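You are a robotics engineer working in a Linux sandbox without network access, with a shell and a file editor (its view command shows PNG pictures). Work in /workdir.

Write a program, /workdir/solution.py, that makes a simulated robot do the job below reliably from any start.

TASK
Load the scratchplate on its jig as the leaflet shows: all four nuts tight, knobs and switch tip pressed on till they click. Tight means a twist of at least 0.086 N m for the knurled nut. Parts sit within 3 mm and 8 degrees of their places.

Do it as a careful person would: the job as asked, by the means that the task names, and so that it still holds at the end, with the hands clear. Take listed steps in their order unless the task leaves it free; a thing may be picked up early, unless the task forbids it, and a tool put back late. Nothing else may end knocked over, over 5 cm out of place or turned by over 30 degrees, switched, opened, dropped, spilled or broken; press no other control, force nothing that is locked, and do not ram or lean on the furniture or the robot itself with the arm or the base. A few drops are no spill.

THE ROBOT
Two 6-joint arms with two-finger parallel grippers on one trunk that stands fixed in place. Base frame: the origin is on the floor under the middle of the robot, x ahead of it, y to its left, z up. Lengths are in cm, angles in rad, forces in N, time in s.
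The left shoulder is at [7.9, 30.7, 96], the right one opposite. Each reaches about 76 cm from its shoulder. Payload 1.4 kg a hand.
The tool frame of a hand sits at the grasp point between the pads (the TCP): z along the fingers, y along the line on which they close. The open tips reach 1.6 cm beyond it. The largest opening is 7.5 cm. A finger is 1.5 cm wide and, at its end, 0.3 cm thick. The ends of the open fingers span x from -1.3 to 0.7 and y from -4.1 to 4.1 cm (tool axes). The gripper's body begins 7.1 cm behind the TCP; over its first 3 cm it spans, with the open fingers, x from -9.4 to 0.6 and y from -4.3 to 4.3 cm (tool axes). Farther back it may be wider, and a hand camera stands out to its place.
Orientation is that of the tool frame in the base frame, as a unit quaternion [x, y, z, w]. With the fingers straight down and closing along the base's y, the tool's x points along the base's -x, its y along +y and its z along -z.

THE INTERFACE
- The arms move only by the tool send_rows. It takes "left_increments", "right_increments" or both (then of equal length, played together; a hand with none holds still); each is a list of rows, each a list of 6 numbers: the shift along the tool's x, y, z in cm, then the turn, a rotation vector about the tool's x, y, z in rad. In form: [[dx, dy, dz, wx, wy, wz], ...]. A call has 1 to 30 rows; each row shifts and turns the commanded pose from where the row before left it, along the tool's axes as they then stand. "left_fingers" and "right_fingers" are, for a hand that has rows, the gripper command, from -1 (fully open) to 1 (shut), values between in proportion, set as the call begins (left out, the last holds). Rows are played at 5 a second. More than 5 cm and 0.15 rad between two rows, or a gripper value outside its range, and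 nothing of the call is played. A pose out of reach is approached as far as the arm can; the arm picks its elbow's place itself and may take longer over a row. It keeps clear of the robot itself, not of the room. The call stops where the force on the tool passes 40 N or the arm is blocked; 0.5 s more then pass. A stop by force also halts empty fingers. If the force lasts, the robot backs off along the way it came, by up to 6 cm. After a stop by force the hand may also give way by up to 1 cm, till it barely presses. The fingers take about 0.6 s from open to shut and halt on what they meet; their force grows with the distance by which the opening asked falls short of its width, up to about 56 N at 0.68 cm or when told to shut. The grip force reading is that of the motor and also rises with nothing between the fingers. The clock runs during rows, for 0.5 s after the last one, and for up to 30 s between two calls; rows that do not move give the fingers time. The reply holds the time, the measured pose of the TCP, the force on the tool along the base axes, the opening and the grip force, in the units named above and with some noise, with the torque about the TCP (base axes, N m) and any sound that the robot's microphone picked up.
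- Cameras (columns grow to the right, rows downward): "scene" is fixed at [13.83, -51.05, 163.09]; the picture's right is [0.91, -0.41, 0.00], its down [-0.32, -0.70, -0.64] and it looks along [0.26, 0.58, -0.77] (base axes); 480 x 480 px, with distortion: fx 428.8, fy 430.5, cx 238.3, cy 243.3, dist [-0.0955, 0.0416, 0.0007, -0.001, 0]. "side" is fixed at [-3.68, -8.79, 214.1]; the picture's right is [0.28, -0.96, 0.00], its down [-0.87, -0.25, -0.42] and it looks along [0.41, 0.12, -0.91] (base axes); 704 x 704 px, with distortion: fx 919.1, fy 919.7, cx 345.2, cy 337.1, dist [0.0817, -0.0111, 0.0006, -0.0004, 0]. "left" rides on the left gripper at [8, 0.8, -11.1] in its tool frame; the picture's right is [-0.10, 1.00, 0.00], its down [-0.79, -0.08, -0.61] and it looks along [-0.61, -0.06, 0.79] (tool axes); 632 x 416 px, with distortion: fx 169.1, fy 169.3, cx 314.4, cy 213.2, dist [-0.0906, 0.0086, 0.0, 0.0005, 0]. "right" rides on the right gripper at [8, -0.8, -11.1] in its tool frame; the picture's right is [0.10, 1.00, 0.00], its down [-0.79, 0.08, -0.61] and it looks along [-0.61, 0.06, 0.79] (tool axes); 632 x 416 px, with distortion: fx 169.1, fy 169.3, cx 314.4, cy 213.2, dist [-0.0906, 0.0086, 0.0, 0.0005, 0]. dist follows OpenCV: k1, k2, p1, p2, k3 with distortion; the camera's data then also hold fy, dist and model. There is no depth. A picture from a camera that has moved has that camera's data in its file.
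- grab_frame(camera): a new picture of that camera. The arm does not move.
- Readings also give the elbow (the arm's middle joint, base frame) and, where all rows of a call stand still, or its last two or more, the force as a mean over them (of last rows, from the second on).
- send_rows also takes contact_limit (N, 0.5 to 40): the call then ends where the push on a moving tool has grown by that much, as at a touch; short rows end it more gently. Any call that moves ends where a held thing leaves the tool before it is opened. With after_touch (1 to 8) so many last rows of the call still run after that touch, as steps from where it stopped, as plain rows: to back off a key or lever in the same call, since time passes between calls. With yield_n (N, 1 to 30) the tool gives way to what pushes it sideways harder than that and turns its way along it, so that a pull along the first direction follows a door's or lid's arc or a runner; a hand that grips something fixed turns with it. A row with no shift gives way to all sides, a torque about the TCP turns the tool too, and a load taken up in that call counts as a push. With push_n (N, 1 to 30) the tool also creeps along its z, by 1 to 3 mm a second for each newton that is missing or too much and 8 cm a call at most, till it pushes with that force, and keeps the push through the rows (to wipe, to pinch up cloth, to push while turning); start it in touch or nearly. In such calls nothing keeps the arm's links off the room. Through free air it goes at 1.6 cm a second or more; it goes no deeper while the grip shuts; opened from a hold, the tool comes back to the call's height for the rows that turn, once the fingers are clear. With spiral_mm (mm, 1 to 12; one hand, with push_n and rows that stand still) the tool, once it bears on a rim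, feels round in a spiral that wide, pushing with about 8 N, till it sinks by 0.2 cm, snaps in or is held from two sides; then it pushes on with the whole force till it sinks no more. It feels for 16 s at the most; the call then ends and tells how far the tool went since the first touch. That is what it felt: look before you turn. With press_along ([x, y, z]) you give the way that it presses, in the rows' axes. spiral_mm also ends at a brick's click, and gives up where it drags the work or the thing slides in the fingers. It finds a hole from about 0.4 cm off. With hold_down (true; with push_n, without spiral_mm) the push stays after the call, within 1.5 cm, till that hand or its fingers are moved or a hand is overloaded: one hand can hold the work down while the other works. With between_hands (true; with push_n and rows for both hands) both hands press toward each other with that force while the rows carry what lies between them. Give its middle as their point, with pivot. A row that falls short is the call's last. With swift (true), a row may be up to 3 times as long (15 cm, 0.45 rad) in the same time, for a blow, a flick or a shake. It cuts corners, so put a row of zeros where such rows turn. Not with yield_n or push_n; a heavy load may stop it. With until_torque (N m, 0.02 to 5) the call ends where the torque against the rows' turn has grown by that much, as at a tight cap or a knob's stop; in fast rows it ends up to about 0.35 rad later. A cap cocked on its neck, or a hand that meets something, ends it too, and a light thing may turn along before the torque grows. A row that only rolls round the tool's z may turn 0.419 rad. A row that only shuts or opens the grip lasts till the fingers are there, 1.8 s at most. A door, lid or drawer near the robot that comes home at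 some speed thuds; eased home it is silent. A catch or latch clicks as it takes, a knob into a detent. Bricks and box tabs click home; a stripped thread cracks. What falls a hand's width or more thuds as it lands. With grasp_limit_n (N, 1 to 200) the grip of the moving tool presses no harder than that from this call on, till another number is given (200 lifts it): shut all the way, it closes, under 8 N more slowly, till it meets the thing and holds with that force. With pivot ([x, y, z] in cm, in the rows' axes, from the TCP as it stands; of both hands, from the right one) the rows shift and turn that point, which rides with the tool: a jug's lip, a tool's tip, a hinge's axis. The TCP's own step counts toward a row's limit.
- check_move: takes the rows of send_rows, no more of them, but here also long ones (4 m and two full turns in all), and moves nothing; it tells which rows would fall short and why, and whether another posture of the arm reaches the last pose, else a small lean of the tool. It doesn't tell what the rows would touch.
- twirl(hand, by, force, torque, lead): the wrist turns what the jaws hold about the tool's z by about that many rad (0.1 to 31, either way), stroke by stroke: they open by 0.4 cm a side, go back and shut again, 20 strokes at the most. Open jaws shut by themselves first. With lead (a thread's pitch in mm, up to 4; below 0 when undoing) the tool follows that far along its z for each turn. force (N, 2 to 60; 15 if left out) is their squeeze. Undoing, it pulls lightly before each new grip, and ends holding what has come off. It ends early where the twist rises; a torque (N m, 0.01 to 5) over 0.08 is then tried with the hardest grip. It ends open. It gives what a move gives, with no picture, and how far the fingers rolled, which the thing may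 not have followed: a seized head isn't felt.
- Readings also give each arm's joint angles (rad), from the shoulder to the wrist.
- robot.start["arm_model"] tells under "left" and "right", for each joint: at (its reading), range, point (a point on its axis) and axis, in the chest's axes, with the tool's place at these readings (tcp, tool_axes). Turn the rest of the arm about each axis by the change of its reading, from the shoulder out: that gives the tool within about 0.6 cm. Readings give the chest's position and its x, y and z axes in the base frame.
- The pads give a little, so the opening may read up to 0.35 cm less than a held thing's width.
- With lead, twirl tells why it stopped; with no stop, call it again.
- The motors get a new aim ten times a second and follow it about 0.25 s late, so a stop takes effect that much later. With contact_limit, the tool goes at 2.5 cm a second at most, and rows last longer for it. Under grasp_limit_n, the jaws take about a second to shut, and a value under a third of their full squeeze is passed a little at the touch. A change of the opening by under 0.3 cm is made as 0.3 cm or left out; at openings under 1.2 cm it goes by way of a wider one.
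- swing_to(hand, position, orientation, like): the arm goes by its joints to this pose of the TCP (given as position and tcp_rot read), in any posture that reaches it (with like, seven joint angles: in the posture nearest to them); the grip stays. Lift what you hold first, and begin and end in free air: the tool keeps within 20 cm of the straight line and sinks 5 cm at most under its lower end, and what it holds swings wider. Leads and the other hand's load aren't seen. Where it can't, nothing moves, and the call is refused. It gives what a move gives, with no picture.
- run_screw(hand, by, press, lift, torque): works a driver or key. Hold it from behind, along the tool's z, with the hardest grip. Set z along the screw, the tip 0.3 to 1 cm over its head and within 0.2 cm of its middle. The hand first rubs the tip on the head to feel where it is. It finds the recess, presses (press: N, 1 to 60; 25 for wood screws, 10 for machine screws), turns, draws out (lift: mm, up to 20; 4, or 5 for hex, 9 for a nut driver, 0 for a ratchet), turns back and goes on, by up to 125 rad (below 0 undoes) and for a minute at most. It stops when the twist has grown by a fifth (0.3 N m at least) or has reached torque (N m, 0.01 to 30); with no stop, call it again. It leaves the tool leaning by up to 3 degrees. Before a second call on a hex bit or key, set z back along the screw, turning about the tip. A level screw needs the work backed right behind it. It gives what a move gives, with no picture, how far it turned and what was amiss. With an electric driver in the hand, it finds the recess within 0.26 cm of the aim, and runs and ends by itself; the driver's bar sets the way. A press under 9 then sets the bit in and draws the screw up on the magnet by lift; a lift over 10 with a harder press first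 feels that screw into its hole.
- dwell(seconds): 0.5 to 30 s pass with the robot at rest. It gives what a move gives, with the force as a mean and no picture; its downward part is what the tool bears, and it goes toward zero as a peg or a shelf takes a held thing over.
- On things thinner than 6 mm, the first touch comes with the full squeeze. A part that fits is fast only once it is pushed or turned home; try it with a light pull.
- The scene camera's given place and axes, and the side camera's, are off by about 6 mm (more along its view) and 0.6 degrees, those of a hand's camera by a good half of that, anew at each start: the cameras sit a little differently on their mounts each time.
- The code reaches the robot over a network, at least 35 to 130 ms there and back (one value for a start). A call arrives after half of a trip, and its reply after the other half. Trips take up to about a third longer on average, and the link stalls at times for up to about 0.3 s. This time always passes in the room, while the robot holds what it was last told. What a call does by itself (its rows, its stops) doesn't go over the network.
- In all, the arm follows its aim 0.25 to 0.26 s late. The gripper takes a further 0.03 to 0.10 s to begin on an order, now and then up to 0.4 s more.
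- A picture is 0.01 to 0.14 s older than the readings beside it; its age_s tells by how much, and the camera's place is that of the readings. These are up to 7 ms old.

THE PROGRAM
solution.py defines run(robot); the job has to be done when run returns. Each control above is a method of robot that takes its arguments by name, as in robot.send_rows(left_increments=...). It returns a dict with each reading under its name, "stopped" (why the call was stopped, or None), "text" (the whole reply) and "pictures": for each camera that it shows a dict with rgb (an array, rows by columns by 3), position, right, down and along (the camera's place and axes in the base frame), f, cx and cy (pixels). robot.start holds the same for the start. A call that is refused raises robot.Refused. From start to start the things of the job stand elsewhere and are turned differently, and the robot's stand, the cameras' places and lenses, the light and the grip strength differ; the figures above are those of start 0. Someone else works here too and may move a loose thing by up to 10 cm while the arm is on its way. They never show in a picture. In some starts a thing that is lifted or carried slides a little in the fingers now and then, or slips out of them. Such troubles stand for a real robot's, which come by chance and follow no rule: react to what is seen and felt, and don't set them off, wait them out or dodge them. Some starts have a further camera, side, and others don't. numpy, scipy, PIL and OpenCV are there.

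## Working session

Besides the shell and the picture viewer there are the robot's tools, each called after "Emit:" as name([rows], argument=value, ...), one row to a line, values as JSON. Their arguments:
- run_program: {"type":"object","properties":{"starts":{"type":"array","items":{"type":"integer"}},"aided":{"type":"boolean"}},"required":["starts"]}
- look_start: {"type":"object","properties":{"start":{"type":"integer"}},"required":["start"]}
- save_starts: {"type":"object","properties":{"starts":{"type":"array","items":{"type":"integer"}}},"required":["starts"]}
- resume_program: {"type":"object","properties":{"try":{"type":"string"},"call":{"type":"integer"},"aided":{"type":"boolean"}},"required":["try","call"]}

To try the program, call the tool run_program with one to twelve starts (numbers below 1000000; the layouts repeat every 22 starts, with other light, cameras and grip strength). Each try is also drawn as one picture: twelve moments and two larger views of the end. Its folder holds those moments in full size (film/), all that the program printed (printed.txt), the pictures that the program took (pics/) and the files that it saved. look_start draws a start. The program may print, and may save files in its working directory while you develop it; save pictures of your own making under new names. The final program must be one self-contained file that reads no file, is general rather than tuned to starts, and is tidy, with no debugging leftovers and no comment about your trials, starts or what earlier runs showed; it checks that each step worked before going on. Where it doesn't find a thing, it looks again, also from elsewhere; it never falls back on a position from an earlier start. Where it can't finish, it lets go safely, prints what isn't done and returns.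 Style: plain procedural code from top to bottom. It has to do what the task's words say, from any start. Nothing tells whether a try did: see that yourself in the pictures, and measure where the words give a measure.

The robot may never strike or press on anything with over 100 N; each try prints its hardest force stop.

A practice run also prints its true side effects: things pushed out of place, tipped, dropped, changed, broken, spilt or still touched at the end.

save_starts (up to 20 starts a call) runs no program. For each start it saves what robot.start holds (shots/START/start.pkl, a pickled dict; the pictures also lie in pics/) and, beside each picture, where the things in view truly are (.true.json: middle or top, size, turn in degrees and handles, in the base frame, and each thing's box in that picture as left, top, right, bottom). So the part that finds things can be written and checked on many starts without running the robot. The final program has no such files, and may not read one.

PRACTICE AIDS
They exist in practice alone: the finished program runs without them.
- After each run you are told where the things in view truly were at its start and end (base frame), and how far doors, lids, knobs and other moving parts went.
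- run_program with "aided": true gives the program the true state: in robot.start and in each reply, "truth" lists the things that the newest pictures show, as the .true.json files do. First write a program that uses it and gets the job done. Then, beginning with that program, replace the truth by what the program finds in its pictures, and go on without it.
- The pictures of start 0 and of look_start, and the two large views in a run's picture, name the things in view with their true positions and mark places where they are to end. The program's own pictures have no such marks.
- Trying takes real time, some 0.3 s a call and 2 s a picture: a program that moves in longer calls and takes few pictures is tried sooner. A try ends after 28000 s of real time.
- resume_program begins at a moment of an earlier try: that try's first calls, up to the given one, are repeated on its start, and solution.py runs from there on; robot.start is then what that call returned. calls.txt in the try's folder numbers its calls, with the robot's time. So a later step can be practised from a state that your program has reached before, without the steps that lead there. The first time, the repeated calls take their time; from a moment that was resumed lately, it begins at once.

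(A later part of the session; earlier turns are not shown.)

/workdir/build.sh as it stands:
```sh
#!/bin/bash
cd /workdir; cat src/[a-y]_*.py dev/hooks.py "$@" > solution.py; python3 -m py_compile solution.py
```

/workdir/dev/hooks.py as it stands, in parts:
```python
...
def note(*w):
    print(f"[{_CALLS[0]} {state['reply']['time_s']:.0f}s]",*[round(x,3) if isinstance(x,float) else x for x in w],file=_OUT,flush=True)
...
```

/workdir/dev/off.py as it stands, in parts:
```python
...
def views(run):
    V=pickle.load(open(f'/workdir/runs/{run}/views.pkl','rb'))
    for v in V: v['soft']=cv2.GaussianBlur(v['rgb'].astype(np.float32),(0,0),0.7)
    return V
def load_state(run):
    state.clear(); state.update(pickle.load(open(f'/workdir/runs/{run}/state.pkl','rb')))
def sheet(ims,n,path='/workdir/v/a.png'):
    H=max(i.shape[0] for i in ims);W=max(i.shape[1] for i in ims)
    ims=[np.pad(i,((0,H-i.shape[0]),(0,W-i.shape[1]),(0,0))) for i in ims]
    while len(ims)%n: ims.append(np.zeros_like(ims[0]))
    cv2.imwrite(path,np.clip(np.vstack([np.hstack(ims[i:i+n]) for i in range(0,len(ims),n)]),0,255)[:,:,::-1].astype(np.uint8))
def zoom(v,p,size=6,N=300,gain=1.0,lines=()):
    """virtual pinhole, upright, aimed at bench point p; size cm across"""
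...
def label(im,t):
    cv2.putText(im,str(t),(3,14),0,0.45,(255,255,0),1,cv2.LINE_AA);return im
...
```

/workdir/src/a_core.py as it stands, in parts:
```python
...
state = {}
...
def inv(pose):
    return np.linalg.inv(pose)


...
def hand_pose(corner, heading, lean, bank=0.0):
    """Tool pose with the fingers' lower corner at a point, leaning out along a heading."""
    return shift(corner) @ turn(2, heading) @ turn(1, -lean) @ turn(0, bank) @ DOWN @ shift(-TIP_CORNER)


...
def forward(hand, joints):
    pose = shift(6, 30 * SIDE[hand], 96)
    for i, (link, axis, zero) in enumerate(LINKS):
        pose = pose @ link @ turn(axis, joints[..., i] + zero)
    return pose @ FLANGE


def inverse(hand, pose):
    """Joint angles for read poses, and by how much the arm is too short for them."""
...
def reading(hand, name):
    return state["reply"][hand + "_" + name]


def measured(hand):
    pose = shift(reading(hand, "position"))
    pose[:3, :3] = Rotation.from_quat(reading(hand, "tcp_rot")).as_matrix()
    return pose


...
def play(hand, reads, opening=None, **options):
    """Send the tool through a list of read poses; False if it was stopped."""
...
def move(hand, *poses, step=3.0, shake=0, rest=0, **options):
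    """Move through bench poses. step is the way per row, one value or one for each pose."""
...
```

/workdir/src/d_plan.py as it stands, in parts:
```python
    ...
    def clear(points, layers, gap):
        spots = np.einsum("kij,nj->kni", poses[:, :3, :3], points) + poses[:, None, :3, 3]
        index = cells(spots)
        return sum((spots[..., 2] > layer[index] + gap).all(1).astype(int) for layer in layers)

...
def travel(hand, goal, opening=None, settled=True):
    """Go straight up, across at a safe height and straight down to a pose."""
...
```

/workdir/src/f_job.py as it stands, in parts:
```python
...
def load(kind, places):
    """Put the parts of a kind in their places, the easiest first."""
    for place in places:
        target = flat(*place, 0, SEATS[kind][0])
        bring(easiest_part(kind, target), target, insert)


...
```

View /workdir/runs/011_start35/film.png

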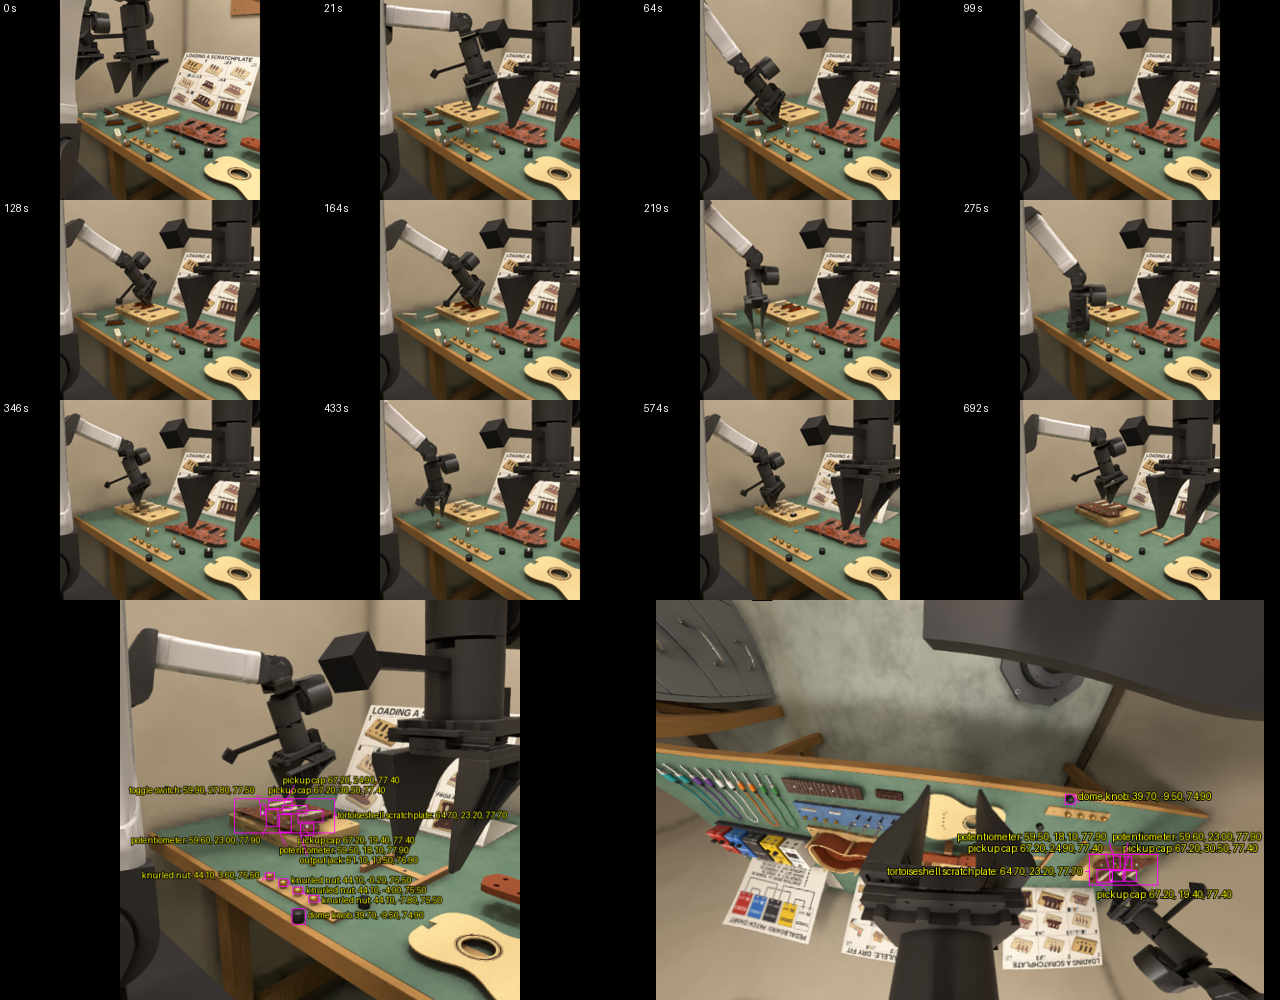

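```bash
cd /workdir && for s in 30 32 35; do echo == $s; sed -n '/plan pot/,/CONTROLS/p' runs/011_start$s/out.txt | grep -v "align\|lag\|slid" | cut -c1-200; done; cat dev/off.py
```

```text
== 30
[170 318s] plan pot left True -0.04
[174 327s] pick pot left [ 0.013  0.2   -0.   ] fit 0.334 0.59 [-0.072  0.088 -0.     0.    -0.     0.009] (278, 282)
[177 332s]   held 0.382 [-0.036  0.019 -0.019  0.    -0.004  0.008] (232, 238)
[185 348s]   pressed 0.04 [ 0.117 -0.014  0.256 -0.    -0.001  0.001] [-2.8, -0.6, 8.1] (238, 241) ('T', [-5.1, 0.0], -99.0, 2, [2.5, 6.3])
[187 353s]   pressed 0.12 [ 0.14  -0.09   0.051  0.001 -0.     0.011] [0.5, -0.6, 8.3] (242, 247) ('T', [-5.0, -0.1], -101.0, 9, [2.1, 6.4])
[190 358s] plan pot left True -1.101
[193 364s] pick pot left [-0.235 -0.5   -0.   ] fit 0.579 0.317 [-0.209 -0.028 -0.    -0.    -0.     0.047] (39, 41)
[196 369s]   held 0.719 [-0.211  0.022  0.187  0.021 -0.019 -0.04 ] (43, 43)
[211 398s]   pressed 0.04 [ 0.085  0.347  0.282  0.027 -0.006 -0.007] [-2.4, 2.2, 2.5] (235, 249) ('T', [-5.2, -4.5], -93.0, 1, [2.6, 6.3])
[213 403s]   pressed 0.12 [ 0.128  0.509  0.287  0.03  -0.012 -0.002] [-1.6, 1.6, 3.7] (238, 252) ('T', [-5.1, -4.3], -93.0, 1, [2.6, 6.3])
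[215 408s]   pressed 0.2 [ 0.131  0.537  0.282  0.032 -0.009 -0.003] [-1.3, 0.5, 3.2] (239, 252) ('T', [-5.1, -4.3], -93.0, 1, [2.6, 6.3])
[217 413s]   pressed 0.1 [ 0.121  0.499  0.276  0.03  -0.005  0.001] [1.0, -1.1, 3.3] (237, 251) ('T', [-5.1, -4.4], -93.0, 1, [2.6, 6.3])
[224 426s] plan pot left True -0.04
[228 435s] pick pot left [-0.399  0.2    0.   ] fit 0.34 0.524 [ 0.035 -0.01   0.     0.    -0.    -0.066] (195, 204)
[231 441s]   held 0.395 [-0.078  0.025  0.052  0.009  0.002  0.034] (169, 171)
[238 453s]   pressed 0.04 [ 0.197 -0.111  0.048 -0.004 -0.011  0.002] [-2.8, 0.4, 4.9] (232, 237) ('T', [-5.1, -4.9], -95.0, 9, [2.1, 6.3])
[241 459s] plan jack left True -0.04
[244 465s] pick jack left [-0.308  0.2    0.   ] fit 0.578 0.576 [ 0.049 -0.006 -0.    -0.     0.    -0.026] (192, 199)
[247 470s]   held 0.56 [-0.006  0.001 -0.019  0.004 -0.005  0.014] (152, 157)
[255 486s]   pressed 0.04 [ 0.019 -0.016 -0.003 -0.001  0.002 -0.002] [2.2, 0.2, 4.1] (205, 210) ('T', [-3.7, -9.5], 91.0, 0, [1.4, 4.5])
[258 491s] plan switch left True -0.04
[260 496s] pick switch left [1.038 0.2   0.   ] fit 0.345 0.7 [-0.023  0.112 -0.    -0.     0.     0.01 ] (148, 152)
[263 501s]   held 0.373 [-0.136  0.017  0.074  0.007  0.001 -0.002] (123, 127)
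[276 525s]   pressed 0.04 [ 0.167  0.004 -0.188 -0.002 -0.007  0.003] [0.5, -0.1, 0.0] (157, 160) ('T', [-4.9, 4.8], -91.0, 0, [1.0, 6.0])
[288 540s] CONTROLS
== 32
[167 314s] plan pot left True -0.04
[169 319s] pick pot left [-1.618  0.2   -0.   ] fit 0.365 0.581 [ 0.04  -0.097 -0.    -0.    -0.    -0.003] (69, 69)
[172 324s]   held 0.404 [ 0.069  0.004  0.179  0.01  -0.002  0.02 ] (60, 60)
[186 350s]   pressed 0.04 [ 0.095 -0.108 -0.113 -0.001 -0.001  0.001] [-0.4, -0.8, 0.2] (235, 239) ('T', [-5.2, 0.0], -90.0, 0, [2.2, 5.9])
[189 355s] plan pot left True -1.02
[193 364s] pick pot left [ 0.864  0.8   -0.   ] fit 0.458 0.47 [ 0.023 -0.372 -0.     0.    -0.    -0.103] (198, 208)
[196 369s]   held 0.391 [ 0.181 -0.019 -0.009 -0.019  0.011 -0.008] (160, 174)
[210 394s]   pressed 0.04 [ 0.048 -0.362  0.286 -0.019 -0.     0.002] [2.9, 0.3, 4.5] (134, 141) ('T', [-5.2, -4.7], -79.0, 2, [2.5, 6.3])
[212 399s]   pressed 0.12 [ 0.055 -0.416  0.278 -0.027 -0.005  0.003] [-3.3, 0.5, 4.8] (132, 140) ('T', [-5.2, -4.8], -79.0, 4, [2.4, 6.4])
[214 405s]   pressed 0.2 [ 0.038 -0.461  0.26  -0.026 -0.     0.002] [1.1, 1.6, 4.5] (134, 140) ('T', [-5.2, -4.8], -79.0, 5, [2.4, 6.4])
[216 409s]   pressed 0.1 [ 0.031 -0.477  0.253 -0.024 -0.    -0.001] [-2.4, -0.1, 4.3] (133, 140) ('T', [-5.2, -4.8], -79.0, 6, [2.4, 6.4])
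[225 426s] plan pot left True -0.04
[227 431s] pick pot left [-0.401  0.2   -0.   ] fit 0.333 0.427 [ 0.204  0.605  0.    -0.    -0.     0.148] (203, 205)
[227 431s] plan pot left True -0.04
[229 434s] pick pot left [-0.253  0.2    0.   ] fit 0.388 0.411 [-0.018  0.003  0.     0.    -0.     0.021] (187, 192)
[232 439s]   held 0.424 [ 0.054  0.005  0.037 -0.     0.002  0.013] (132, 133)
[243 458s]   pressed 0.04 [ 0.078 -0.041 -0.167 -0.001 -0.004 -0.002] [1.3, 0.5, 4.1] (204, 208) ('T', [-5.3, -4.8], -91.0, 0, [2.1, 5.8])
[246 464s] plan jack left True -0.04
[250 473s] pick jack left [-0.275  0.2   -0.   ] fit 0.633 0.427 [ 0.076  0.043 -0.    -0.    -0.    -0.039] (182, 185)
[253 478s]   held 0.604 [-0.199 -0.006  0.037  0.004 -0.004  0.005] (132, 134)
[265 500s]   pressed 0.04 [-0.018 -0.022 -0.047  0.002  0.     0.002] [0.6, -0.5, 3.7] (120, 126) ('T', [-3.7, -9.5], 91.0, 1, [1.4, 4.5])
[268 505s] plan switch left True -0.04
[270 510s] pick switch left [-0.042  0.2   -0.   ] fit 0.392 0.524 [ 0.049 -0.055  0.    -0.    -0.    -0.001] (226, 227)
[273 515s]   held 0.48 [-0.193  0.029 -0.003 -0.004 -0.007 -0.026] (165, 172)
[281 534s]   pressed 0.04 [ 0.038 -0.815  0.703 -0.025 -0.006 -0.001] [-2.8, -2.8, 11.7] (198, 207) ('T', [-4.9, 4.1], -91.0, 23, [2.0, 7.3])
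[283 540s]   pressed 0.12 [ 0.037 -1.12   0.325 -0.04   0.001  0.001] [-4.2, -3.3, 10.4] (195, 207) ('T', [-4.9, 3.8], -91.0, 32, [1.7, 6.9])
[285 546s]   pressed 0.2 [ 0.044 -1.118  0.295 -0.036 -0.005  0.001] [-2.9, -2.4, 10.8] (194, 206) ('T', [-4.9, 3.8], -91.0, 33, [1.7, 6.9])
[297 562s] CONTROLS
== 35
[182 328s] plan pot left True -0.7
[185 336s] pick pot left [ 0.844  0.4   -0.   ] fit 0.348 0.47 [ 0.065 -0.104 -0.    -0.    -0.    -0.042] (68, 70)
[188 340s]   held 0.468 [0.166 0.011 0.074 0.015 0.004 0.029] (0, 17)
[201 364s]   pressed 0.04 [ 0.084 -0.052 -0.129  0.    -0.007 -0.004] [4.7, -0.5, 1.1] (246, 248) ('T', [-5.2, 0.0], -87.0, 1, [2.1, 5.8])
[204 368s] plan pot left True -2.476
[208 378s] pick pot left [0.346 0.8   0.   ] fit 0.37 0.575 [ 0.01  -0.477  0.     0.     0.     0.011] (168, 221)
[212 386s] plan pot left False -1.42
[215 394s] pick pot left [-1.076  0.6   -0.   ] fit 0.095 0.204 [-0.633  0.776  0.    -0.    -0.    -0.081] (0, 0)
[221 399s] plan pot left False -1.42
[223 406s] pick pot left [-0.84  0.6  -0.  ] fit 0.337 0.391 [-0.229 -0.045 -0.    -0.    -0.    -0.051] (32, 32)
[226 411s]   held 0.458 [-0.169 -0.004  0.034  0.003 -0.002 -0.005] (0, 4)
[233 427s] plan pot left True -0.2
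[236 436s] pick pot left [ 0.647  0.4   -0.   ] fit 0.33 0.457 [ 0.479 -0.01   0.    -0.    -0.     0.103] (156, 159)
[239 441s]   held 0.322 [ 0.002  0.047  0.037  0.007 -0.001 -0.005] (123, 144)
[247 456s]   pressed 0.04 [ 0.101 -0.042  0.193 -0.003 -0.003 -0.002] [-5.9, 0.4, 1.9] (235, 238) ('T', [-5.4, -4.8], -90.0, 2, [2.5, 6.3])
[249 461s]   pressed 0.12 [ 0.216 -0.056 -0.175 -0.004 -0.006  0.   ] [4.2, -1.9, -1.5] (233, 236) ('T', [-5.3, -4.8], -90.0, 1, [2.2, 6.0])
[252 466s] plan jack right False -1.524
[267 488s] pick jack right [-0.848  0.7    0.   ] fit 0.578 0.627 [-0.32   0.024  0.    -0.     0.     0.066] (0, 0)
[270 493s]   held 0.426 [-0.135  0.003  0.071 -0.004  0.001  0.002] (0, 0)
[278 511s] plan jack left True -0.28
[282 522s] pick jack left [0.524 0.5   0.   ] fit 0.678 0.474 [ 0.688 -0.098 -0.     0.     0.    -0.028] (132, 132)
[282 522s] plan jack left True -0.28
[284 524s] pick jack left [ 0.495  0.5   -0.   ] fit 0.686 0.384 [ 0.045 -0.017 -0.     0.     0.    -0.016] (125, 127)
[287 529s]   held 0.656 [-0.199  0.023  0.104  0.009  0.001  0.001] (92, 101)
[294 543s]   pressed 0.04 [-0.019 -0.049  0.058 -0.     0.005 -0.003] [-3.2, 1.4, 3.9] (186, 189) ('T', [-3.7, -9.5], -90.0, 1, [1.4, 4.5])
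[297 547s] plan switch left True -0.2
[299 551s] pick switch left [-1.027  0.4   -0.   ] fit 0.277 0.797 [ 0.007  0.05  -0.     0.    -0.     0.054] (94, 97)
[302 556s]   held 0.428 [-0.053 -0.021  0.094 -0.007 -0.003 -0.021] (85, 88)
[311 574s]   pressed 0.04 [-0.033 -0.011 -0.182  0.001 -0.001  0.002] [-1.9, -0.3, -0.1] (170, 171) ('T', [-4.9, 4.8], 89.0, 1, [1.1, 6.1])
[323 586s] CONTROLS
import sys,pickle,glob,os,json
_src=''.join(open(f).read() for f in sorted(glob.glob('/workdir/src/[a-y]_*.py')))
exec(compile(_src,'SRC','exec'))
np.set_printoptions(precision=3,suppress=True,linewidth=200)
def views(run):
    V=pickle.load(open(f'/workdir/runs/{run}/views.pkl','rb'))
    for v in V: v['soft']=cv2.GaussianBlur(v['rgb'].astype(np.float32),(0,0),0.7)
    return V
def load_state(run):
    state.clear(); state.update(pickle.load(open(f'/workdir/runs/{run}/state.pkl','rb')))
def sheet(ims,n,path='/workdir/v/a.png'):
    H=max(i.shape[0] for i in ims);W=max(i.shape[1] for i in ims)
    ims=[np.pad(i,((0,H-i.shape[0]),(0,W-i.shape[1]),(0,0))) for i in ims]
    while len(ims)%n: ims.append(np.zeros_like(ims[0]))
    cv2.imwrite(path,np.clip(np.vstack([np.hstack(ims[i:i+n]) for i in range(0,len(ims),n)]),0,255)[:,:,::-1].astype(np.uint8))
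def zoom(v,p,size=6,N=300,gain=1.0,lines=()):
    """virtual pinhole, upright, aimed at bench point p; size cm across"""
    c=v['pose'][:3,3];p=np.array(p,float);z=(p-c)/norm(p-c);x=np.cross(z,[0,0,1.]);x/=norm(x);y=np.cross(z,x)
    g=(np.arange(N)-N/2+.5)*size/N
    P=p+g[None,:,None]*x+g[:,None,None]*y
    im=np.clip(sample(v['rgb'].astype('f4'),pixels(v,P))*gain,0,255).astype(np.uint8).copy()
    for L,col in lines:
        d=np.asarray(L,float)-c;k=norm(p-c)/(d@z);uv=np.c_[d@x*k,d@y*k]*N/size+N/2-.5
        cv2.polylines(im,[np.round(uv*16).astype(np.int32)],True,col,1,cv2.LINE_AA,4)
    return im
def label(im,t):
    cv2.putText(im,str(t),(3,14),0,0.45,(255,255,0),1,cv2.LINE_AA);return im
def old_views(run):
    V=views(run)
    for v in V: v['pose']=shift(0,0,0.2)@v['pose']
    return V
def top(v,z,x0,x1,y0,y1,s,gain=1.):
    im,ok=from_above(v,z,np.arange(x1,x0,-1/s),np.arange(y1,y0,-1/s)); return np.clip(im*ok[...,None]*gain,0,255).astype('u1')
def grid(im,x1,y1,s,step):
    im=im.copy()
    for x in np.arange(np.floor(x1/step)*step,x1-im.shape[0]/s,-step):
        r=int(round((x1-x)*s)); im[r:r+1,::4]=255; cv2.putText(im,'%g'%x,(0,r-1),0,0.35,(255,255,0),1)
    for y in np.arange(np.floor(y1/step)*step,y1-im.shape[1]/s,-step):
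        c=int(round((y1-y)*s)); im[::4,c:c+1]=255; cv2.putText(im,'%g'%y,(c+1,10),0,0.35,(255,255,0),1)
    return im
def zoom_fit(v,shape,pose,size=6,N=300,gain=1.3,others=(),at=None):
    rows=shown_edges(v,shape,pose,others)
    p=apply(pose,[0,0,0 if isinstance(shape,np.ndarray) else max(s['top'] for s in shape)/2]) if at is None else np.array(at,float)
    im=zoom(v,p,size,N,gain)
    c=v['pose'][:3,3];z=(p-c)/norm(p-c);x=np.cross(z,[0,0,1.]);x/=norm(x);y=np.cross(z,x)
    d=apply(pose,rows[:,0])-c;k=norm(p-c)/(d@z);uv=np.c_[d@x*k,d@y*k]*N/size+N/2-.5
    for q in uv: cv2.circle(im,tuple(np.round(q*16).astype(int)),14,(255,0,255),-1,cv2.LINE_AA,4)
    return im
YAW0={'pickup':90,'cap':90,'switch':90,'pot':90,'jack':90,'nut':0,'knob':0}
NAME={'coil':'pickup','pickup cap':'cap','switch':'switch','potent':'pot','jack':'jack','nut':'nut','knob':'knob','plate':'plate'}
def truths(v,run=None):
    out=[]
    T=v['truth'] if run is None else [t for w in run for t in (w['truth'] or [])]
    for t in {tuple(t['centre']):t for t in T}.values():
        k=[b for a,b in NAME.items() if a in t['name']][0]
        out.append((k,inv(v['bench'])@flat(t['centre'][0],t['centre'][1],rad(t['yaw']+90),t['foot_top_z'][0])))
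    return out
def show(v,k=1,extra=()):
    im=cv2.resize(v['rgb'],None,fx=k,fy=k,interpolation=cv2.INTER_CUBIC).copy()
    cs,_=cv2.findContours(cv2.resize(v['hidden'],None,fx=k,fy=k),cv2.RETR_LIST,cv2.CHAIN_APPROX_NONE);cv2.drawContours(im,cs,-1,(0,255,255),1)
    for pts,col in [(JIG_EDGES[:,0],(255,0,255))]+list(extra):
        for q in pixels(v,pts)[apply(inv(v['pose']),pts)[:,2]>1]: cv2.circle(im,tuple(np.round(((q+.5)*k-.5)*16).astype(int)),10,col,-1,cv2.LINE_AA,4)
    return im
```

```bash
cd /workdir && grep -v "align\|  lag\|  held" runs/011_start27/out.txt | cut -c1-200 | head -90
```

```text
[67 90s] bench [60.292 22.993 74.   ] 19 20.9
[67 90s] plan pickup left True -0.28
[70 99s] pick pickup left [-0.312  0.5    0.   ] fit 0.678 0.418 [-0.082 -0.032 -0.     0.    -0.     0.001] (332, 348)
[77 114s]   slid? 0.627 0.635 [-0.375  0.     0.3   -0.     0.    -0.   ]
[84 125s]   pressed 0.04 [-0.03  -0.014  0.042  0.    -0.    -0.002] [-6.1, 1.2, 2.5] (314, 332) ('T', [2.5, 7.6], 90.0, 0, [2.2, 4.1])
[87 129s] plan pickup left True -0.365
[90 137s] pick pickup left [ 1.598  0.5   -0.   ] fit 0.648 0.516 [ 0.053  0.012  0.    -0.    -0.     0.001] (174, 175)
[98 155s]   slid? 0.632 0.634 [ 0.3   0.   -0.15  0.   -0.    0.  ]
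[106 168s]   pressed 0.04 [ 0.546  0.021  0.338  0.001 -0.017  0.004] [-0.2, -1.0, 1.9] (271, 288) ('T', [2.9, 2.0], -89.0, 1, [2.5, 4.5])
[108 172s]   pressed 0.12 [ 0.642 -0.036  0.313  0.003 -0.026  0.002] [4.9, -0.5, 2.8] (273, 288) ('T', [3.0, 2.0], -89.0, 2, [2.4, 4.6])
[110 178s]   pressed 0.2 [ 0.744 -0.048  0.276  0.001 -0.035 -0.003] [4.2, 0.3, 1.9] (269, 287) ('T', [3.1, 1.9], -90.0, 2, [2.3, 4.6])
[112 182s]   pressed 0.1 [ 0.714 -0.042  0.285  0.001 -0.034 -0.003] [-3.4, 0.4, 1.9] (270, 287) ('T', [3.1, 2.0], -90.0, 2, [2.3, 4.6])
[115 188s]   slid? 0.596 0.608 [-0.3  0.   0.3  0.  -0.   0. ]
[119 196s] plan pickup left True -0.28
[123 203s] pick pickup left [-0.003  0.5   -0.   ] fit 0.686 0.491 [-0.105 -0.054 -0.    -0.    -0.     0.004] (158, 167)
[130 216s]   slid? 0.614 0.63 [ 0.6  0.  -0.3 -0.  -0.  -0. ]
[141 234s]   pressed 0.04 [ 0.495 -0.032  0.363 -0.002 -0.02  -0.001] [-1.6, -0.2, 2.7] (281, 295) ('T', [2.9, 2.0], -90.0, 1, [2.4, 4.5])
[143 239s]   pressed 0.12 [ 0.735  0.006  0.35   0.003 -0.028 -0.   ] [-3.9, 0.6, 1.8] (273, 289) ('T', [3.1, 2.0], -90.0, 2, [2.4, 4.6])
[145 244s]   pressed 0.2 [ 0.926 -0.061  0.338 -0.003 -0.033 -0.   ] [3.4, -0.7, 2.6] (274, 288) ('T', [3.3, 1.9], -90.0, 2, [2.3, 4.6])
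[147 249s]   pressed 0.1 [ 0.759 -0.025  0.336 -0.002 -0.029 -0.001] [-5.5, 1.1, 1.8] (271, 289) ('T', [3.2, 2.0], -90.0, 2, [2.3, 4.6])
[152 259s]   slid? 0.595 0.596 [-0.225 -0.     0.15   0.     0.     0.   ]
[156 267s] plan pickup left True -0.28
[159 271s] pick pickup left [-0.001  0.5    0.   ] fit 0.668 0.499 [ 0.005  0.092 -0.     0.    -0.    -0.002] (157, 169)
[165 283s]   slid? 0.613 0.621 [ 0.525  0.    -0.3   -0.    -0.     0.   ]
[173 296s]   pressed 0.04 [ 0.591 -0.03   0.355  0.    -0.025 -0.002] [3.0, 0.3, 3.6] (274, 289) ('T', [3.0, 2.0], -90.0, 2, [2.4, 4.6])
[175 301s]   pressed 0.12 [ 0.757 -0.034  0.344 -0.002 -0.031  0.001] [-3.7, 0.8, 3.3] (271, 286) ('T', [3.2, 2.0], -90.0, 2, [2.3, 4.6])
[177 306s]   pressed 0.2 [ 0.794 -0.031  0.341 -0.001 -0.032 -0.001] [-4.1, 1.1, 0.1] (270, 288) ('T', [3.2, 2.0], -90.0, 2, [2.3, 4.6])
[179 311s]   pressed 0.1 [ 0.762 -0.028  0.357 -0.    -0.025 -0.001] [-4.2, 0.8, 1.8] (270, 286) ('T', [3.2, 2.0], -90.0, 2, [2.4, 4.6])
[184 321s]   slid? 0.626 0.625 [-0.15  -0.     0.075 -0.    -0.    -0.   ]
[188 329s] plan pickup left True -0.28
[191 333s] pick pickup left [-0.001  0.5    0.   ] fit 0.668 0.483 [ 0.133 -0.04  -0.     0.     0.    -0.002] (158, 169)
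[198 347s]   slid? 0.605 0.619 [ 0.6    0.    -0.375  0.    -0.    -0.   ]
[206 360s]   pressed 0.04 [ 0.633 -0.024  0.355  0.    -0.027  0.002] [-6.7, 0.2, 2.0] (275, 289) ('T', [3.0, 2.0], -90.0, 2, [2.4, 4.6])
[208 365s]   pressed 0.12 [ 0.758  0.007  0.332  0.001 -0.033  0.001] [4.7, 0.1, 4.5] (269, 287) ('T', [3.2, 2.0], -90.0, 2, [2.3, 4.6])
[210 371s]   pressed 0.2 [ 0.819  0.026  0.336  0.    -0.033  0.003] [-1.8, 0.0, 3.8] (273, 287) ('T', [3.2, 2.0], -90.0, 2, [2.3, 4.6])
[212 375s]   pressed 0.1 [ 0.863 -0.001  0.332  0.003 -0.033  0.001] [-4.6, 0.6, 1.6] (270, 287) ('T', [3.3, 2.0], -90.0, 2, [2.3, 4.6])
[215 381s]   slid? 0.598 0.598 [ 0.075  0.    -0.075  0.     0.    -0.   ]
[219 388s] plan pickup left True -0.28
[222 393s] pick pickup left [ 0.001  0.5   -0.   ] fit 0.684 0.458 [ 0.073  0.012 -0.    -0.     0.    -0.002] (160, 171)
[229 407s]   slid? 0.632 0.639 [ 0.525  0.    -0.3    0.    -0.     0.   ]
[240 425s]   pressed 0.04 [ 0.051 -0.023  0.037  0.001 -0.004 -0.003] [-2.0, 0.5, 1.8] (293, 310) ('T', [2.5, 2.0], -90.0, 0, [2.2, 4.1])
[243 429s] plan pickup left True -1.555
[246 437s] pick pickup left [1.91 0.5  0.  ] fit 0.648 0.522 [ 0.025  0.041 -0.    -0.    -0.    -0.002] (92, 93)
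[253 452s]   slid? 0.606 0.617 [ 0.525  0.    -0.3    0.    -0.    -0.   ]
[257 459s]   pressed 0.04 [ 0.105 -0.001  0.023 -0.006 -0.01  -0.003] [7.7, -2.1, -0.8] (273, 281) ('T', [2.4, -3.6], 90.0, 0, [2.2, 4.2])
[260 463s] plan cap left True -0.98
[263 471s] pick cap left [-1.49  0.5  -0.  ] fit 0.699 0.858 [0.041 0.012 0.    0.    0.    0.004] (211, 227)
[270 486s]   slid? 0.529 0.529 [ 0.075  0.    -0.    -0.    -0.    -0.   ]
[275 496s]   pressed 0.04 [-0.03   0.057  0.107  0.002 -0.003 -0.003] [-2.7, 1.3, 4.0] (270, 284) ('T', [2.5, 7.5], -90.0, 0, [2.4, 4.3])
[278 501s] plan cap left True -0.98
[282 510s] pick cap left [-0.089  0.5   -0.   ] fit 0.76 0.3 [-0.002 -0.019  0.     0.     0.    -0.004] (212, 218)
[287 519s]   slid? 0.554 0.555 [-0.3    0.     0.225  0.     0.     0.   ]
[295 533s]   pressed 0.04 [-0.057  0.021  0.07  -0.002  0.007 -0.004] [3.5, 0.6, 4.4] (266, 280) ('T', [2.5, 2.0], -90.0, 0, [2.4, 4.3])
[298 538s] plan cap left True -0.98
[301 544s] pick cap left [ 0.374  0.5   -0.   ] fit 0.779 0.163 [-0.041  0.01   0.    -0.    -0.     0.003] (155, 159)
[307 556s]   slid? 0.529 0.539 [ 0.45  0.   -0.3  -0.    0.   -0.  ]
[318 574s]   pressed 0.04 [ 0.479  0.006  0.768 -0.001 -0.027 -0.002] [-7.4, 2.5, 8.8] (263, 272) ('T', [2.7, -3.6], -90.0, 14, [2.4, 6.0])
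[320 580s]   pressed 0.12 [ 0.615 -0.027  0.757 -0.001 -0.034 -0.001] [-5.5, 0.7, 10.2] (264, 273) ('T', [2.9, -3.6], -90.0, 15, [2.4, 6.0])
[322 586s]   pressed 0.2 [ 0.828 -0.064  0.722 -0.002 -0.039  0.001] [-6.5, 1.7, 7.8] (260, 270) ('T', [3.1, -3.7], -90.0, 15, [2.4, 6.0])
[324 592s]   pressed 0.1 [ 0.958 -0.07   0.709 -0.002 -0.045  0.001] [-5.5, 1.1, 8.4] (259, 268) ('T', [3.2, -3.7], -90.0, 15, [2.4, 6.0])
[329 601s]   slid? 0.478 0.589 [-0.3    0.     0.525  0.    -0.15   0.   ]
[333 609s] plan cap left True -0.98
[337 616s] pick cap left [ 0.001  0.5   -0.   ] fit 0.764 0.256 [ 0.376 -0.009  0.    -0.    -0.    -0.01 ] (174, 181)
[343 626s]   slid? 0.538 0.546 [ 0.3   -0.    -0.225  0.    -0.     0.   ]
[348 636s]   pressed 0.04 [ 0.08  -0.002 -0.162  0.002 -0.006 -0.005] [4.7, -1.1, 1.6] (241, 271) ('T', [2.5, -3.6], -90.0, 0, [2.2, 4.1])
[351 641s] plan pot left True -0.98
[355 653s] pick pot left [-1.693  0.75  -0.   ] fit 0.326 0.72 [ 0.092  0.098  0.    -0.    -0.    -0.056] (0, 0)
[362 669s]   slid? 0.337 0.4 [ 0.3   0.   -0.15  0.    0.3   0.  ]
[371 682s]   pressed 0.04 [ 0.25   0.083  0.235  0.013 -0.012 -0.003] [-3.9, 2.0, 3.3] (196, 228) ('T', [-5.2, -0.3], -88.0, 0, [2.6, 6.3])
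[373 687s]   pressed 0.12 [ 0.323  0.254  0.203  0.014 -0.017  0.003] [1.0, -1.7, 2.9] (195, 225) ('T', [-5.1, -0.1], -87.0, 1, [2.5, 6.3])
[375 692s]   pressed 0.2 [ 0.226  0.37  -0.186  0.008 -0.012  0.005] [-2.3, 2.3, -0.6] (196, 230) ('T', [-5.2, 0.0], -87.0, 1, [2.1, 5.9])
[378 697s] plan pot left False -1.156
[382 708s] pick pot left [-0.74  0.3  -0.  ] fit 0.302 0.49 [-0.115  0.118  0.    -0.    -0.    -0.011] (94, 117)
[388 721s]   slid? 0.193 0.31 [-0.3    0.     0.675 -0.     0.    -0.   ]
[392 729s] plan pot left True -0.12
[394 736s] pick pot left [-1.694  0.3    0.   ] fit 0.422 0.66 [-0.069  0.144  0.    -0.    -0.    -0.153] (139, 175)
[401 752s]   slid? 0.253 0.283 [ 0.375 -0.    -0.3   -0.     0.     0.   ]
[406 760s]   pressed 0.04 [ 0.072  0.033 -0.182  0.002 -0.01  -0.004] [-3.3, 0.8, 1.4] (175, 196) ('T', [-5.2, -4.8], -88.0, 1, [2.1, 5.8])
[409 765s] plan jack left True -0.36
[412 772s] pick jack left [-0.503  0.6    0.   ] fit 0.533 0.556 [ 0.023  0.019  0.    -0.     0.     0.012] (99, 130)
[417 781s]   slid? 0.329 0.358 [ 1.35  0.   -0.3  -0.    0.3   0.  ]
[428 800s]   pressed 0.04 [-1.898  0.193  1.595 -0.01   0.078  0.007] [-5.0, 0.4, 17.6] (177, 194) ('T', [-2.0, -9.7], -89.0, 5, [2.9, 6.2])
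[430 805s]   pressed 0.12 [-2.268  0.205  1.611  0.004  0.094  0.007] [-5.2, 1.3, 17.5] (173, 193) ('T', [-1.6, -9.7], -89.0, 6, [2.9, 6.2])
[432 811s]   pressed 0.2 [-2.305  0.21   1.615  0.004  0.093  0.009] [-1.6, -0.3, 18.6] (178, 196) ('T', [-1.6, -9.7], -89.0, 6, [2.9, 6.2])
[434 816s]   pressed 0.1 [-2.353  0.2    1.606 -0.002  0.095  0.008] [-2.0, -0.5, 18.8] (177, 197) ('T', [-1.6, -9.7], -89.0, 6, [2.9, 6.2])
[439 825s]   slid? 0.398 0.425 [ 0.525  0.    -0.3   -0.    -0.     0.   ]
[443 833s] plan jack left True -0.36
[446 837s] pick jack left [ 0.008  0.6   -0.   ] fit 0.482 0.633 [-0.782 -0.071  0.    -0.     0.    -0.029] (41, 181)
[446 837s] plan jack left True -0.36
[448 840s] pick jack left [-0.021  0.6    0.   ] fit 0.519 0.673 [ 0.097  0.22   0.     0.     0.    -0.008] (41, 170)
```

```bash
cd /workdir && tail -3 runs/011_start35/calls.txt | cut -c1-200 && grep "align" runs/011_start27/out.txt | sed -n 1,16p | cut -c1-150 && cat > /tmp/a.py <<'E'
exec(open('/workdir/dev/off.py').read())
load_state('011_start35');V=views('011_start35')
ims=[]
for v in V[-2:]:
    ims+=[zoom(v,(-4.8,0,4.2),18,420,1.4),zoom(v,(-4.8,4.8,4.5),5,420,1.4),zoom(v,(-3.6,-9.5,4.2),5,420,1.4)]
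sheet(ims,3)
E
python3 /tmp/a.py
```

```text
379 691.4 s send_rows
380 692.4 s dwell
381 692.5 s grab_frame
[80 118s]   align [-0.053 -0.136 -0.003 -0.001  0.004  0.002] (288, 307)
[82 121s]   align [0.022 0.027 0.018 0.    0.    0.001] (294, 308)
[101 160s]   align [ 0.114  0.072  0.262  0.    -0.006 -0.   ] (288, 295)
[104 164s]   align [-0.045 -0.004 -0.169 -0.002 -0.003 -0.005] (281, 292)
[133 221s]   align [-0.131 -0.026 -0.059  0.001  0.004 -0.003] (288, 297)
[136 226s]   align [-0.069  0.052 -0.051  0.001 -0.001 -0.   ] (284, 294)
[139 230s]   align [-0.079 -0.041 -0.072  0.001 -0.    -0.003] (284, 294)
[168 288s]   align [ 0.025  0.074  0.005  0.    -0.002 -0.001] (280, 289)
[171 292s]   align [-0.015  0.056  0.06   0.004  0.     0.   ] (283, 290)
[201 352s]   align [ 0.12  -0.062  0.199 -0.002 -0.006 -0.002] (292, 299)
[204 357s]   align [ 0.025 -0.019 -0.018  0.     0.003 -0.005] (284, 290)
[232 412s]   align [-0.035 -0.077 -0.091 -0.    -0.003 -0.002] (280, 288)
[235 416s]   align [ 0.132  0.04  -0.002  0.003 -0.002  0.001] (283, 291)
[238 421s]   align [-0.005 -0.018  0.176  0.003  0.002 -0.003] (286, 296)
[255 455s]   align [ 0.06  -0.03  -0.036 -0.004 -0.002 -0.003] (254, 260)
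[273 491s]   align [-0.056  0.008  0.015 -0.001 -0.    -0.001] (284, 295)
```

View /workdir/v/a.png

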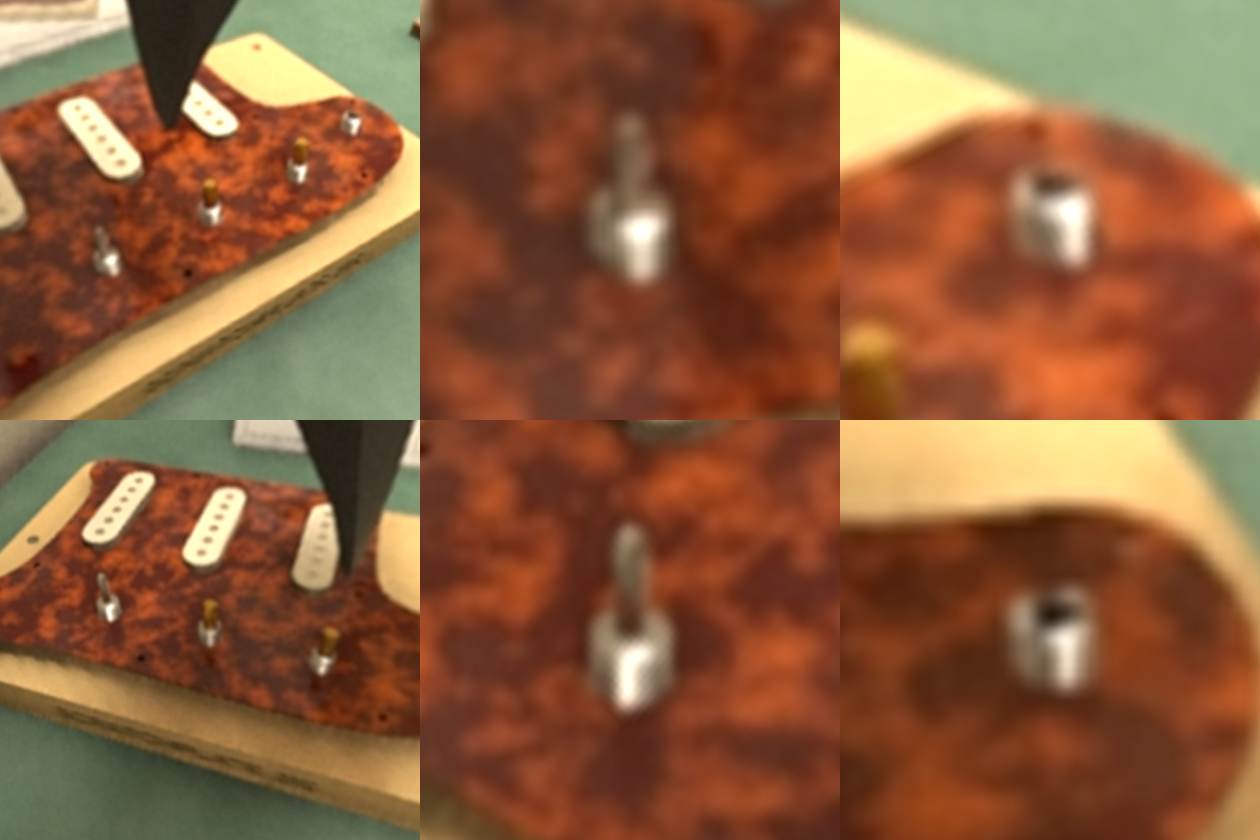

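```bash
cd /workdir && cat > /tmp/a.py <<'E'
exec(open('/workdir/dev/off.py').read())
load_state('011_start35');V=views('011_start35')
r=state['reply'];print({k:v for k,v in r.items() if k not in('pictures','truth','text')});print(r['text'])
np.set_printoptions(precision=6)
print(V[-1]['given']); print(state['left']['lead'],state['left']['errors'])
E
python3 /tmp/a.py; ls dev runs | head -80; cat dev/e3.py 2>/dev/null | head -30
```

```text
{'stopped': None, 'time_s': 692.4, 'left_position': [58.1, 14.27, 85.5], 'left_tcp_rot': [0.134, 0.974, -0.039, 0.176], 'left_ft_force': [-6.6, 0.9, -1.3], 'left_mean force': [-6.48, 1.59, -0.54], 'left_wrist_torque': [-0.01, -0.08, -0.01], 'left_gripper_width': 7.49, 'left_finger_force': 0.1, 'left_joint angles': [0.284, 1.044, 0.0, 0.759, 0.977, 1.546, 0.016], 'left_elbow': [29.8, 23.0, 109.28], 'right_position': [28.79, -37.93, 96.85], 'right_tcp_rot': [0.003, 1.0, 0.003, 0.005], 'right_ft_force': [-0.1, 0.3, -0.5], 'right_mean force': [0.07, 0.06, -0.02], 'right_wrist_torque': [0.05, 0.01, -0.02], 'right_gripper_width': 4.35, 'right_finger_force': 0.2, 'right_joint angles': [-0.288, 0.035, 0.0, 1.834, 1.264, 1.564, -0.283], 'right_elbow': [8.79, -30.78, 122.39], 'chest position': [0.0, -0.0, 96.0], 'chest axes': [[1.0, 0.0, 0.0], [0.0, 1.0, 0.0], [0.0, 0.0, 1.0]]}
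time_s: 692.4
left_position: [58.1, 14.27, 85.5]
left_tcp_rot: [0.134, 0.974, -0.039, 0.176]
left_ft_force: [-6.6, 0.9, -1.3]
left_mean force: [-6.48, 1.59, -0.54]
left_wrist_torque: [-0.01, -0.08, -0.01]
left_gripper_width: 7.49
left_finger_force: 0.1
left_joint angles: [0.284, 1.044, 0.0, 0.759, 0.977, 1.546, 0.016]
left_elbow: [29.8, 23.0, 109.28]
right_position: [28.79, -37.93, 96.85]
right_tcp_rot: [0.003, 1.0, 0.003, 0.005]
right_ft_force: [-0.1, 0.3, -0.5]
right_mean force: [0.07, 0.06, -0.02]
right_wrist_torque: [0.05, 0.01, -0.02]
right_gripper_width: 4.35
right_finger_force: 0.2
right_joint angles: [-0.288, 0.035, 0.0, 1.834, 1.264, 1.564, -0.283]
right_elbow: [8.79, -30.78, 122.39]
chest position: [0.0, -0.0, 96.0]
chest axes: [[1.0, 0.0, 0.0], [0.0, 1.0, 0.0], [0.0, 0.0, 1.0]]
[[ 0.361618  0.486015  0.795626 47.43    ]
 [ 0.932307 -0.193947 -0.305267 18.38    ]
 [ 0.005945  0.852158 -0.52325  92.98    ]
 [ 0.        0.        0.        1.      ]]
[ 0.613267 -0.246042  0.335532  0.006977 -0.017047 -0.004749] [-0.778145  1.297632 -0.091599 -0.000559  0.01111  -0.001753 -0.005911 -0.009049  0.003676  0.043013  0.010241 -0.027572  0.008502  0.003602  0.004216 -0.01308  -0.017413 -0.214327  0.002621
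 -0.001488  0.000754]
dev:
ba.py
ba0.pkl
ba1.pkl
base.py
col.py
det.py
det2.py
dims.py
dims2.py
e1.py
e2.py
e3.py
e4.py
e5.py
e6.py
fing.pkl
fing.py
hooks.py
inst.pkl
inst.py
jigfit.py
k2.py
kin0.py
kinfit.py
known0.pkl
known1.pkl
lib0.py
mock.py
mock_extra.py
obs.pkl
obs2.pkl
off.py
reloc.py
t1.py
t2.py
t3.py
t4.py
t5.py
t6.py

runs:
003_start0
004_start0
004_start13
004_start16
004_start3
005_start0
006_start0
006_start3
007_start0
007_start18
007_start3
008_start23
008_start24
008_start26
008_start27
008_start28
008_start30
008_start31
008_start32
008_start33
008_start35
008_start36
008_start43
009_start0
009_start26
009_start30
010_start0
010_start26
011_start27
011_start3
011_start30
011_start32
011_start35
011_start36

def cam_pose(target,dist,heading,lean,elev):
    """tool pose with camera at dist from target, seen from elevation elev"""
    cam=np.array(target)+dist*np.array([-np.cos(elev)*np.cos(heading),-np.cos(elev)*np.sin(heading),np.sin(elev)])
    T=hand_pose((0,0,0),heading,lean)
    return shift(cam-apply(T,[8,0.8,-11.1]))@T
def best_lean(hand,corner,heading,lo=0.0):
    for lean in np.arange(lo,1.0,0.05):
        if reach(hand,hand_pose(corner,heading,lean))>0.1: return hand_pose(corner,heading,lean)
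def main(robot):
    begin(robot); find_jig(); note('bench',state['bench'][:3,3],yaw_of(state['bench']))
    h='left'
    v=look(h,empty=True,rough=True); note(v['agree'],state[h]['errors'])
    for k,(c,hd,ln) in enumerate((((-4,0,12),0,0.3),((-2,-4,7),-0.5,0.45),((2,4,7),0.3,0.6),((-12,2,9),0.0,0.0),((-12,-8,9),0.6,0.1),((-10,-22,12),0.4,0.4),((4,-14,10),0,0.65),((-4.8,0,5),0,0.4))):
        P=best_lean(h,c,hd,ln)
        if P is None: note('skip',c); continue
        move(h,P,rest=2,opening=[7.5,5,3.5][k%3]); pred=where(h)
        v=look(h,empty=True,rough=k<2); note(k,hand_angles(P),v['agree'],to_six(inv(pred)@v['tool']))
    note(state[h]['errors'],to_six(inv(CAMERA_MOUNT[h])@state[h]['mount']))
    fingers(h,7.5)
    seen=set()
    for t in robot.start['truth']:
        if t['name'] in seen and 'pot' not in t['name']: continue
        seen.add(t['name'])
        p=apply(inv(state['bench']),t['centre'])
        note(t['name'],p,t['yaw'])
        if 'plate' in t['name']: continue
        for hd,ln,el,d in ((-0.3,0.85,0.9,8.5),(-0.5,1.0,0.5,13)):
            P=cam_pose(p,d,hd,ln,el)
            if reach(h,P)<0.05 or corner_of(P)[2]<6: note('skip',reach(h,P),corner_of(P)); continue
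```

```bash
cd /workdir && cat >> dev/hooks.py <<'E'
def checkpoint():
    _pk.dump({k:v for k,v in state.items() if k not in('robot','reply')},open('ck%d.pkl'%_CALLS[0],'wb'));note('CK')
def resume(robot,path,call):
    state.clear();state.update(_pk.load(open('/workdir/runs/'+path,'rb')));state.update(robot=robot,reply=robot.start);_CALLS[0]=call
E
cat > dev/e7.py <<'E'
def main(robot):
    resume(robot,'011_start35/state.pkl',381)
    h='left';arm=state[h];D=[]
    for corner,lean,step in (((2.5,2,7),0.7,0.001),((-4.8,0,8),0.45,0.001),((-22,-5,6),0.1,0.002)):
        arm['lead']=np.zeros(6)
        travel(h,hand_pose(corner,0,lean),settled=False);move(h,arm['aim'],shake=6)
        read=arm['command'];j0=inverse(h,read)[0];rest=inv(forward(h,j0))@read
        n=int(0.02/step)
        for k in list(range(0,n))+list(range(n,-n,-1))+list(range(-n,n//2)):
            j=j0+k*step*np.array([1,1,-1.3,1.5,1.5,1.5])
            play(h,[forward(h,j)@rest])
            D.append((j,measured(h),reading(h,'joint angles'),reading(h,'ft_force')))
    _pk.dump(D,open('D.pkl','wb'))
E
./build.sh dev/e7.py
```

```text
(no output)
```

Emit:
resume_program(try="011_start35", call=381, aided=true)

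```text
start 35: the program ran to its end; ended at 876 s after 231 calls; force stops 0; side effects: none; picture: runs/012_start35/film.png
truly, at the start (base frame, cm): single-coil pickup middle [52.6, 36.7, 75.0], turned 174.0 degrees; pickup cap middle [43.4, 37.0, 74.9], turned -143.0 degrees; single-coil pickup middle [50.4, 12.3, 75.0], turned -89.0 degrees; pickup cap middle [49.8, 28.4, 74.9], turned 91.0 degrees; single-coil pickup middle [47.5, 22.1, 75.0], turned 60.0 degrees; pickup cap middle [41.9, 11.0, 74.9], turned -24.0 degrees; toggle switch middle [50.3, 3.9, 76.5], turned 32.0 degrees; potentiometer middle [40.0, 2.9, 75.8], turned 4.0 degrees; potentiometer middle [51.5, -8.7, 75.8], turned 7.0 degrees; output jack middle [54.1, -20.0, 75.5], turned -134.0 degrees; tortoiseshell scratchplate middle [66.6, -7.7, 75.3], turned -88.0 degrees; knurled nut middle [44.1, 3.6, 75.5], turned -90.0 degrees; knurled nut middle [44.1, -0.2, 75.5], turned -90.0 degrees; knurled nut middle [44.1, -4.0, 75.5], turned -90.0 degrees; knurled nut middle [44.1, -7.8, 75.5], turned -90.0 degrees; dome knob middle [39.7, -9.5, 74.9], turned -79.0 degrees
truly, at the end (base frame, cm): single-coil pickup middle [67.2, 25.0, 77.2], turned 90.0 degrees; pickup cap middle [67.2, 19.4, 77.4], turned 90.0 degrees; single-coil pickup middle [67.3, 30.5, 77.2], turned -90.0 degrees; pickup cap middle [67.2, 30.5, 77.4], turned 91.0 degrees; single-coil pickup middle [67.2, 19.3, 77.2], turned 90.0 degrees; pickup cap middle [67.2, 24.9, 77.4], turned 90.0 degrees; toggle switch middle [59.9, 27.8, 77.5], turned 89.0 degrees; potentiometer middle [59.6, 23.0, 77.9], turned -89.0 degrees; potentiometer middle [59.5, 18.1, 77.9], turned -90.0 degrees; output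 jack middle [61.1, 13.5, 76.9], turned -90.0 degrees; tortoiseshell scratchplate middle [64.7, 23.2, 77.7], turned -90.0 degrees; knurled nut middle [44.1, 3.6, 75.5], turned -90.0 degrees; knurled nut middle [44.1, -0.2, 75.5], turned -90.0 degrees; knurled nut middle [44.1, -4.0, 75.5], turned -90.0 degrees; knurled nut middle [44.1, -7.8, 75.5], turned -90.0 degrees; dome knob middle [39.7, -9.5, 74.9], turned -79.0 degrees
```

```bash
cd /workdir; tail -3 runs/012_start35/out.txt; cat >> dev/off.py <<'E'
def plot(series,W=420,H=300,title=''):
    """series: list of (x,y)"""
    im=np.full((H,W,3),30,np.uint8);X=np.concatenate([np.ravel(s[0]) for s in series]);Y=np.concatenate([np.ravel(s[1]) for s in series])
    x0,x1,y0,y1=X.min(),X.max()+1e-9,Y.min(),Y.max()+1e-9
    f=lambda x,y:np.c_[10+(np.asarray(x)-x0)/(x1-x0)*(W-20),H-10-(np.asarray(y)-y0)/(y1-y0)*(H-40)]
    for L in (([x0,x1],[0,0]),([0,0],[y0,y1])): cv2.polylines(im,[f(*L).astype(np.int32)],False,(90,90,90))
    for s,c in zip(series,[(255,80,80),(80,255,80),(100,150,255),(255,255,0),(255,0,255),(0,255,255)]*5):
        P=f(s[0],s[1]);cv2.polylines(im,[(P*16).astype(np.int32)],False,c,1,cv2.LINE_AA,4)
        for p in P: cv2.circle(im,tuple((p*16).astype(int)),24,c,-1,cv2.LINE_AA,4)
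    return label(im,'%s x %.3g..%.3g y %.3g..%.3g'%(title,x0,x1,y0,y1))
E
cat > /tmp/a.py <<'E'
exec(open('/workdir/dev/off.py').read())
D=pickle.load(open('runs/012_start35/D.pkl','rb'))
J=np.array([d[0] for d in D]);Q=np.array([inverse('left',d[1])[0] for d in D]);R=np.array([d[2] for d in D])[:,[0,1,3,4,5,6]]
print(J[0],Q[0],R[0],J[90],Q[90],R[90])
ims=[]
for k in range(6):
    ims.append(plot([((J[a:b,k]-J[a,k])*1000,(Q[a:b,k]-J[a,k])*1000) for a,b in ((0,90),(90,180),(180,225))],420,400,'j%d'%k))
sheet(ims,3)
E
python3 /tmp/a.py
```

```text
[612 876s] real 952.167
[-0.088  0.968  1.118  0.315  0.048  0.1  ] [-0.085  0.954  1.145  0.306  0.048  0.101] [0.084 0.955 1.143 0.309 1.618 0.099] [-0.133  0.88   1.144  0.63   0.048  0.153] [-0.133  0.87   1.165  0.624  0.054  0.153] [0.133 0.869 1.166 0.623 1.625 0.152]
```

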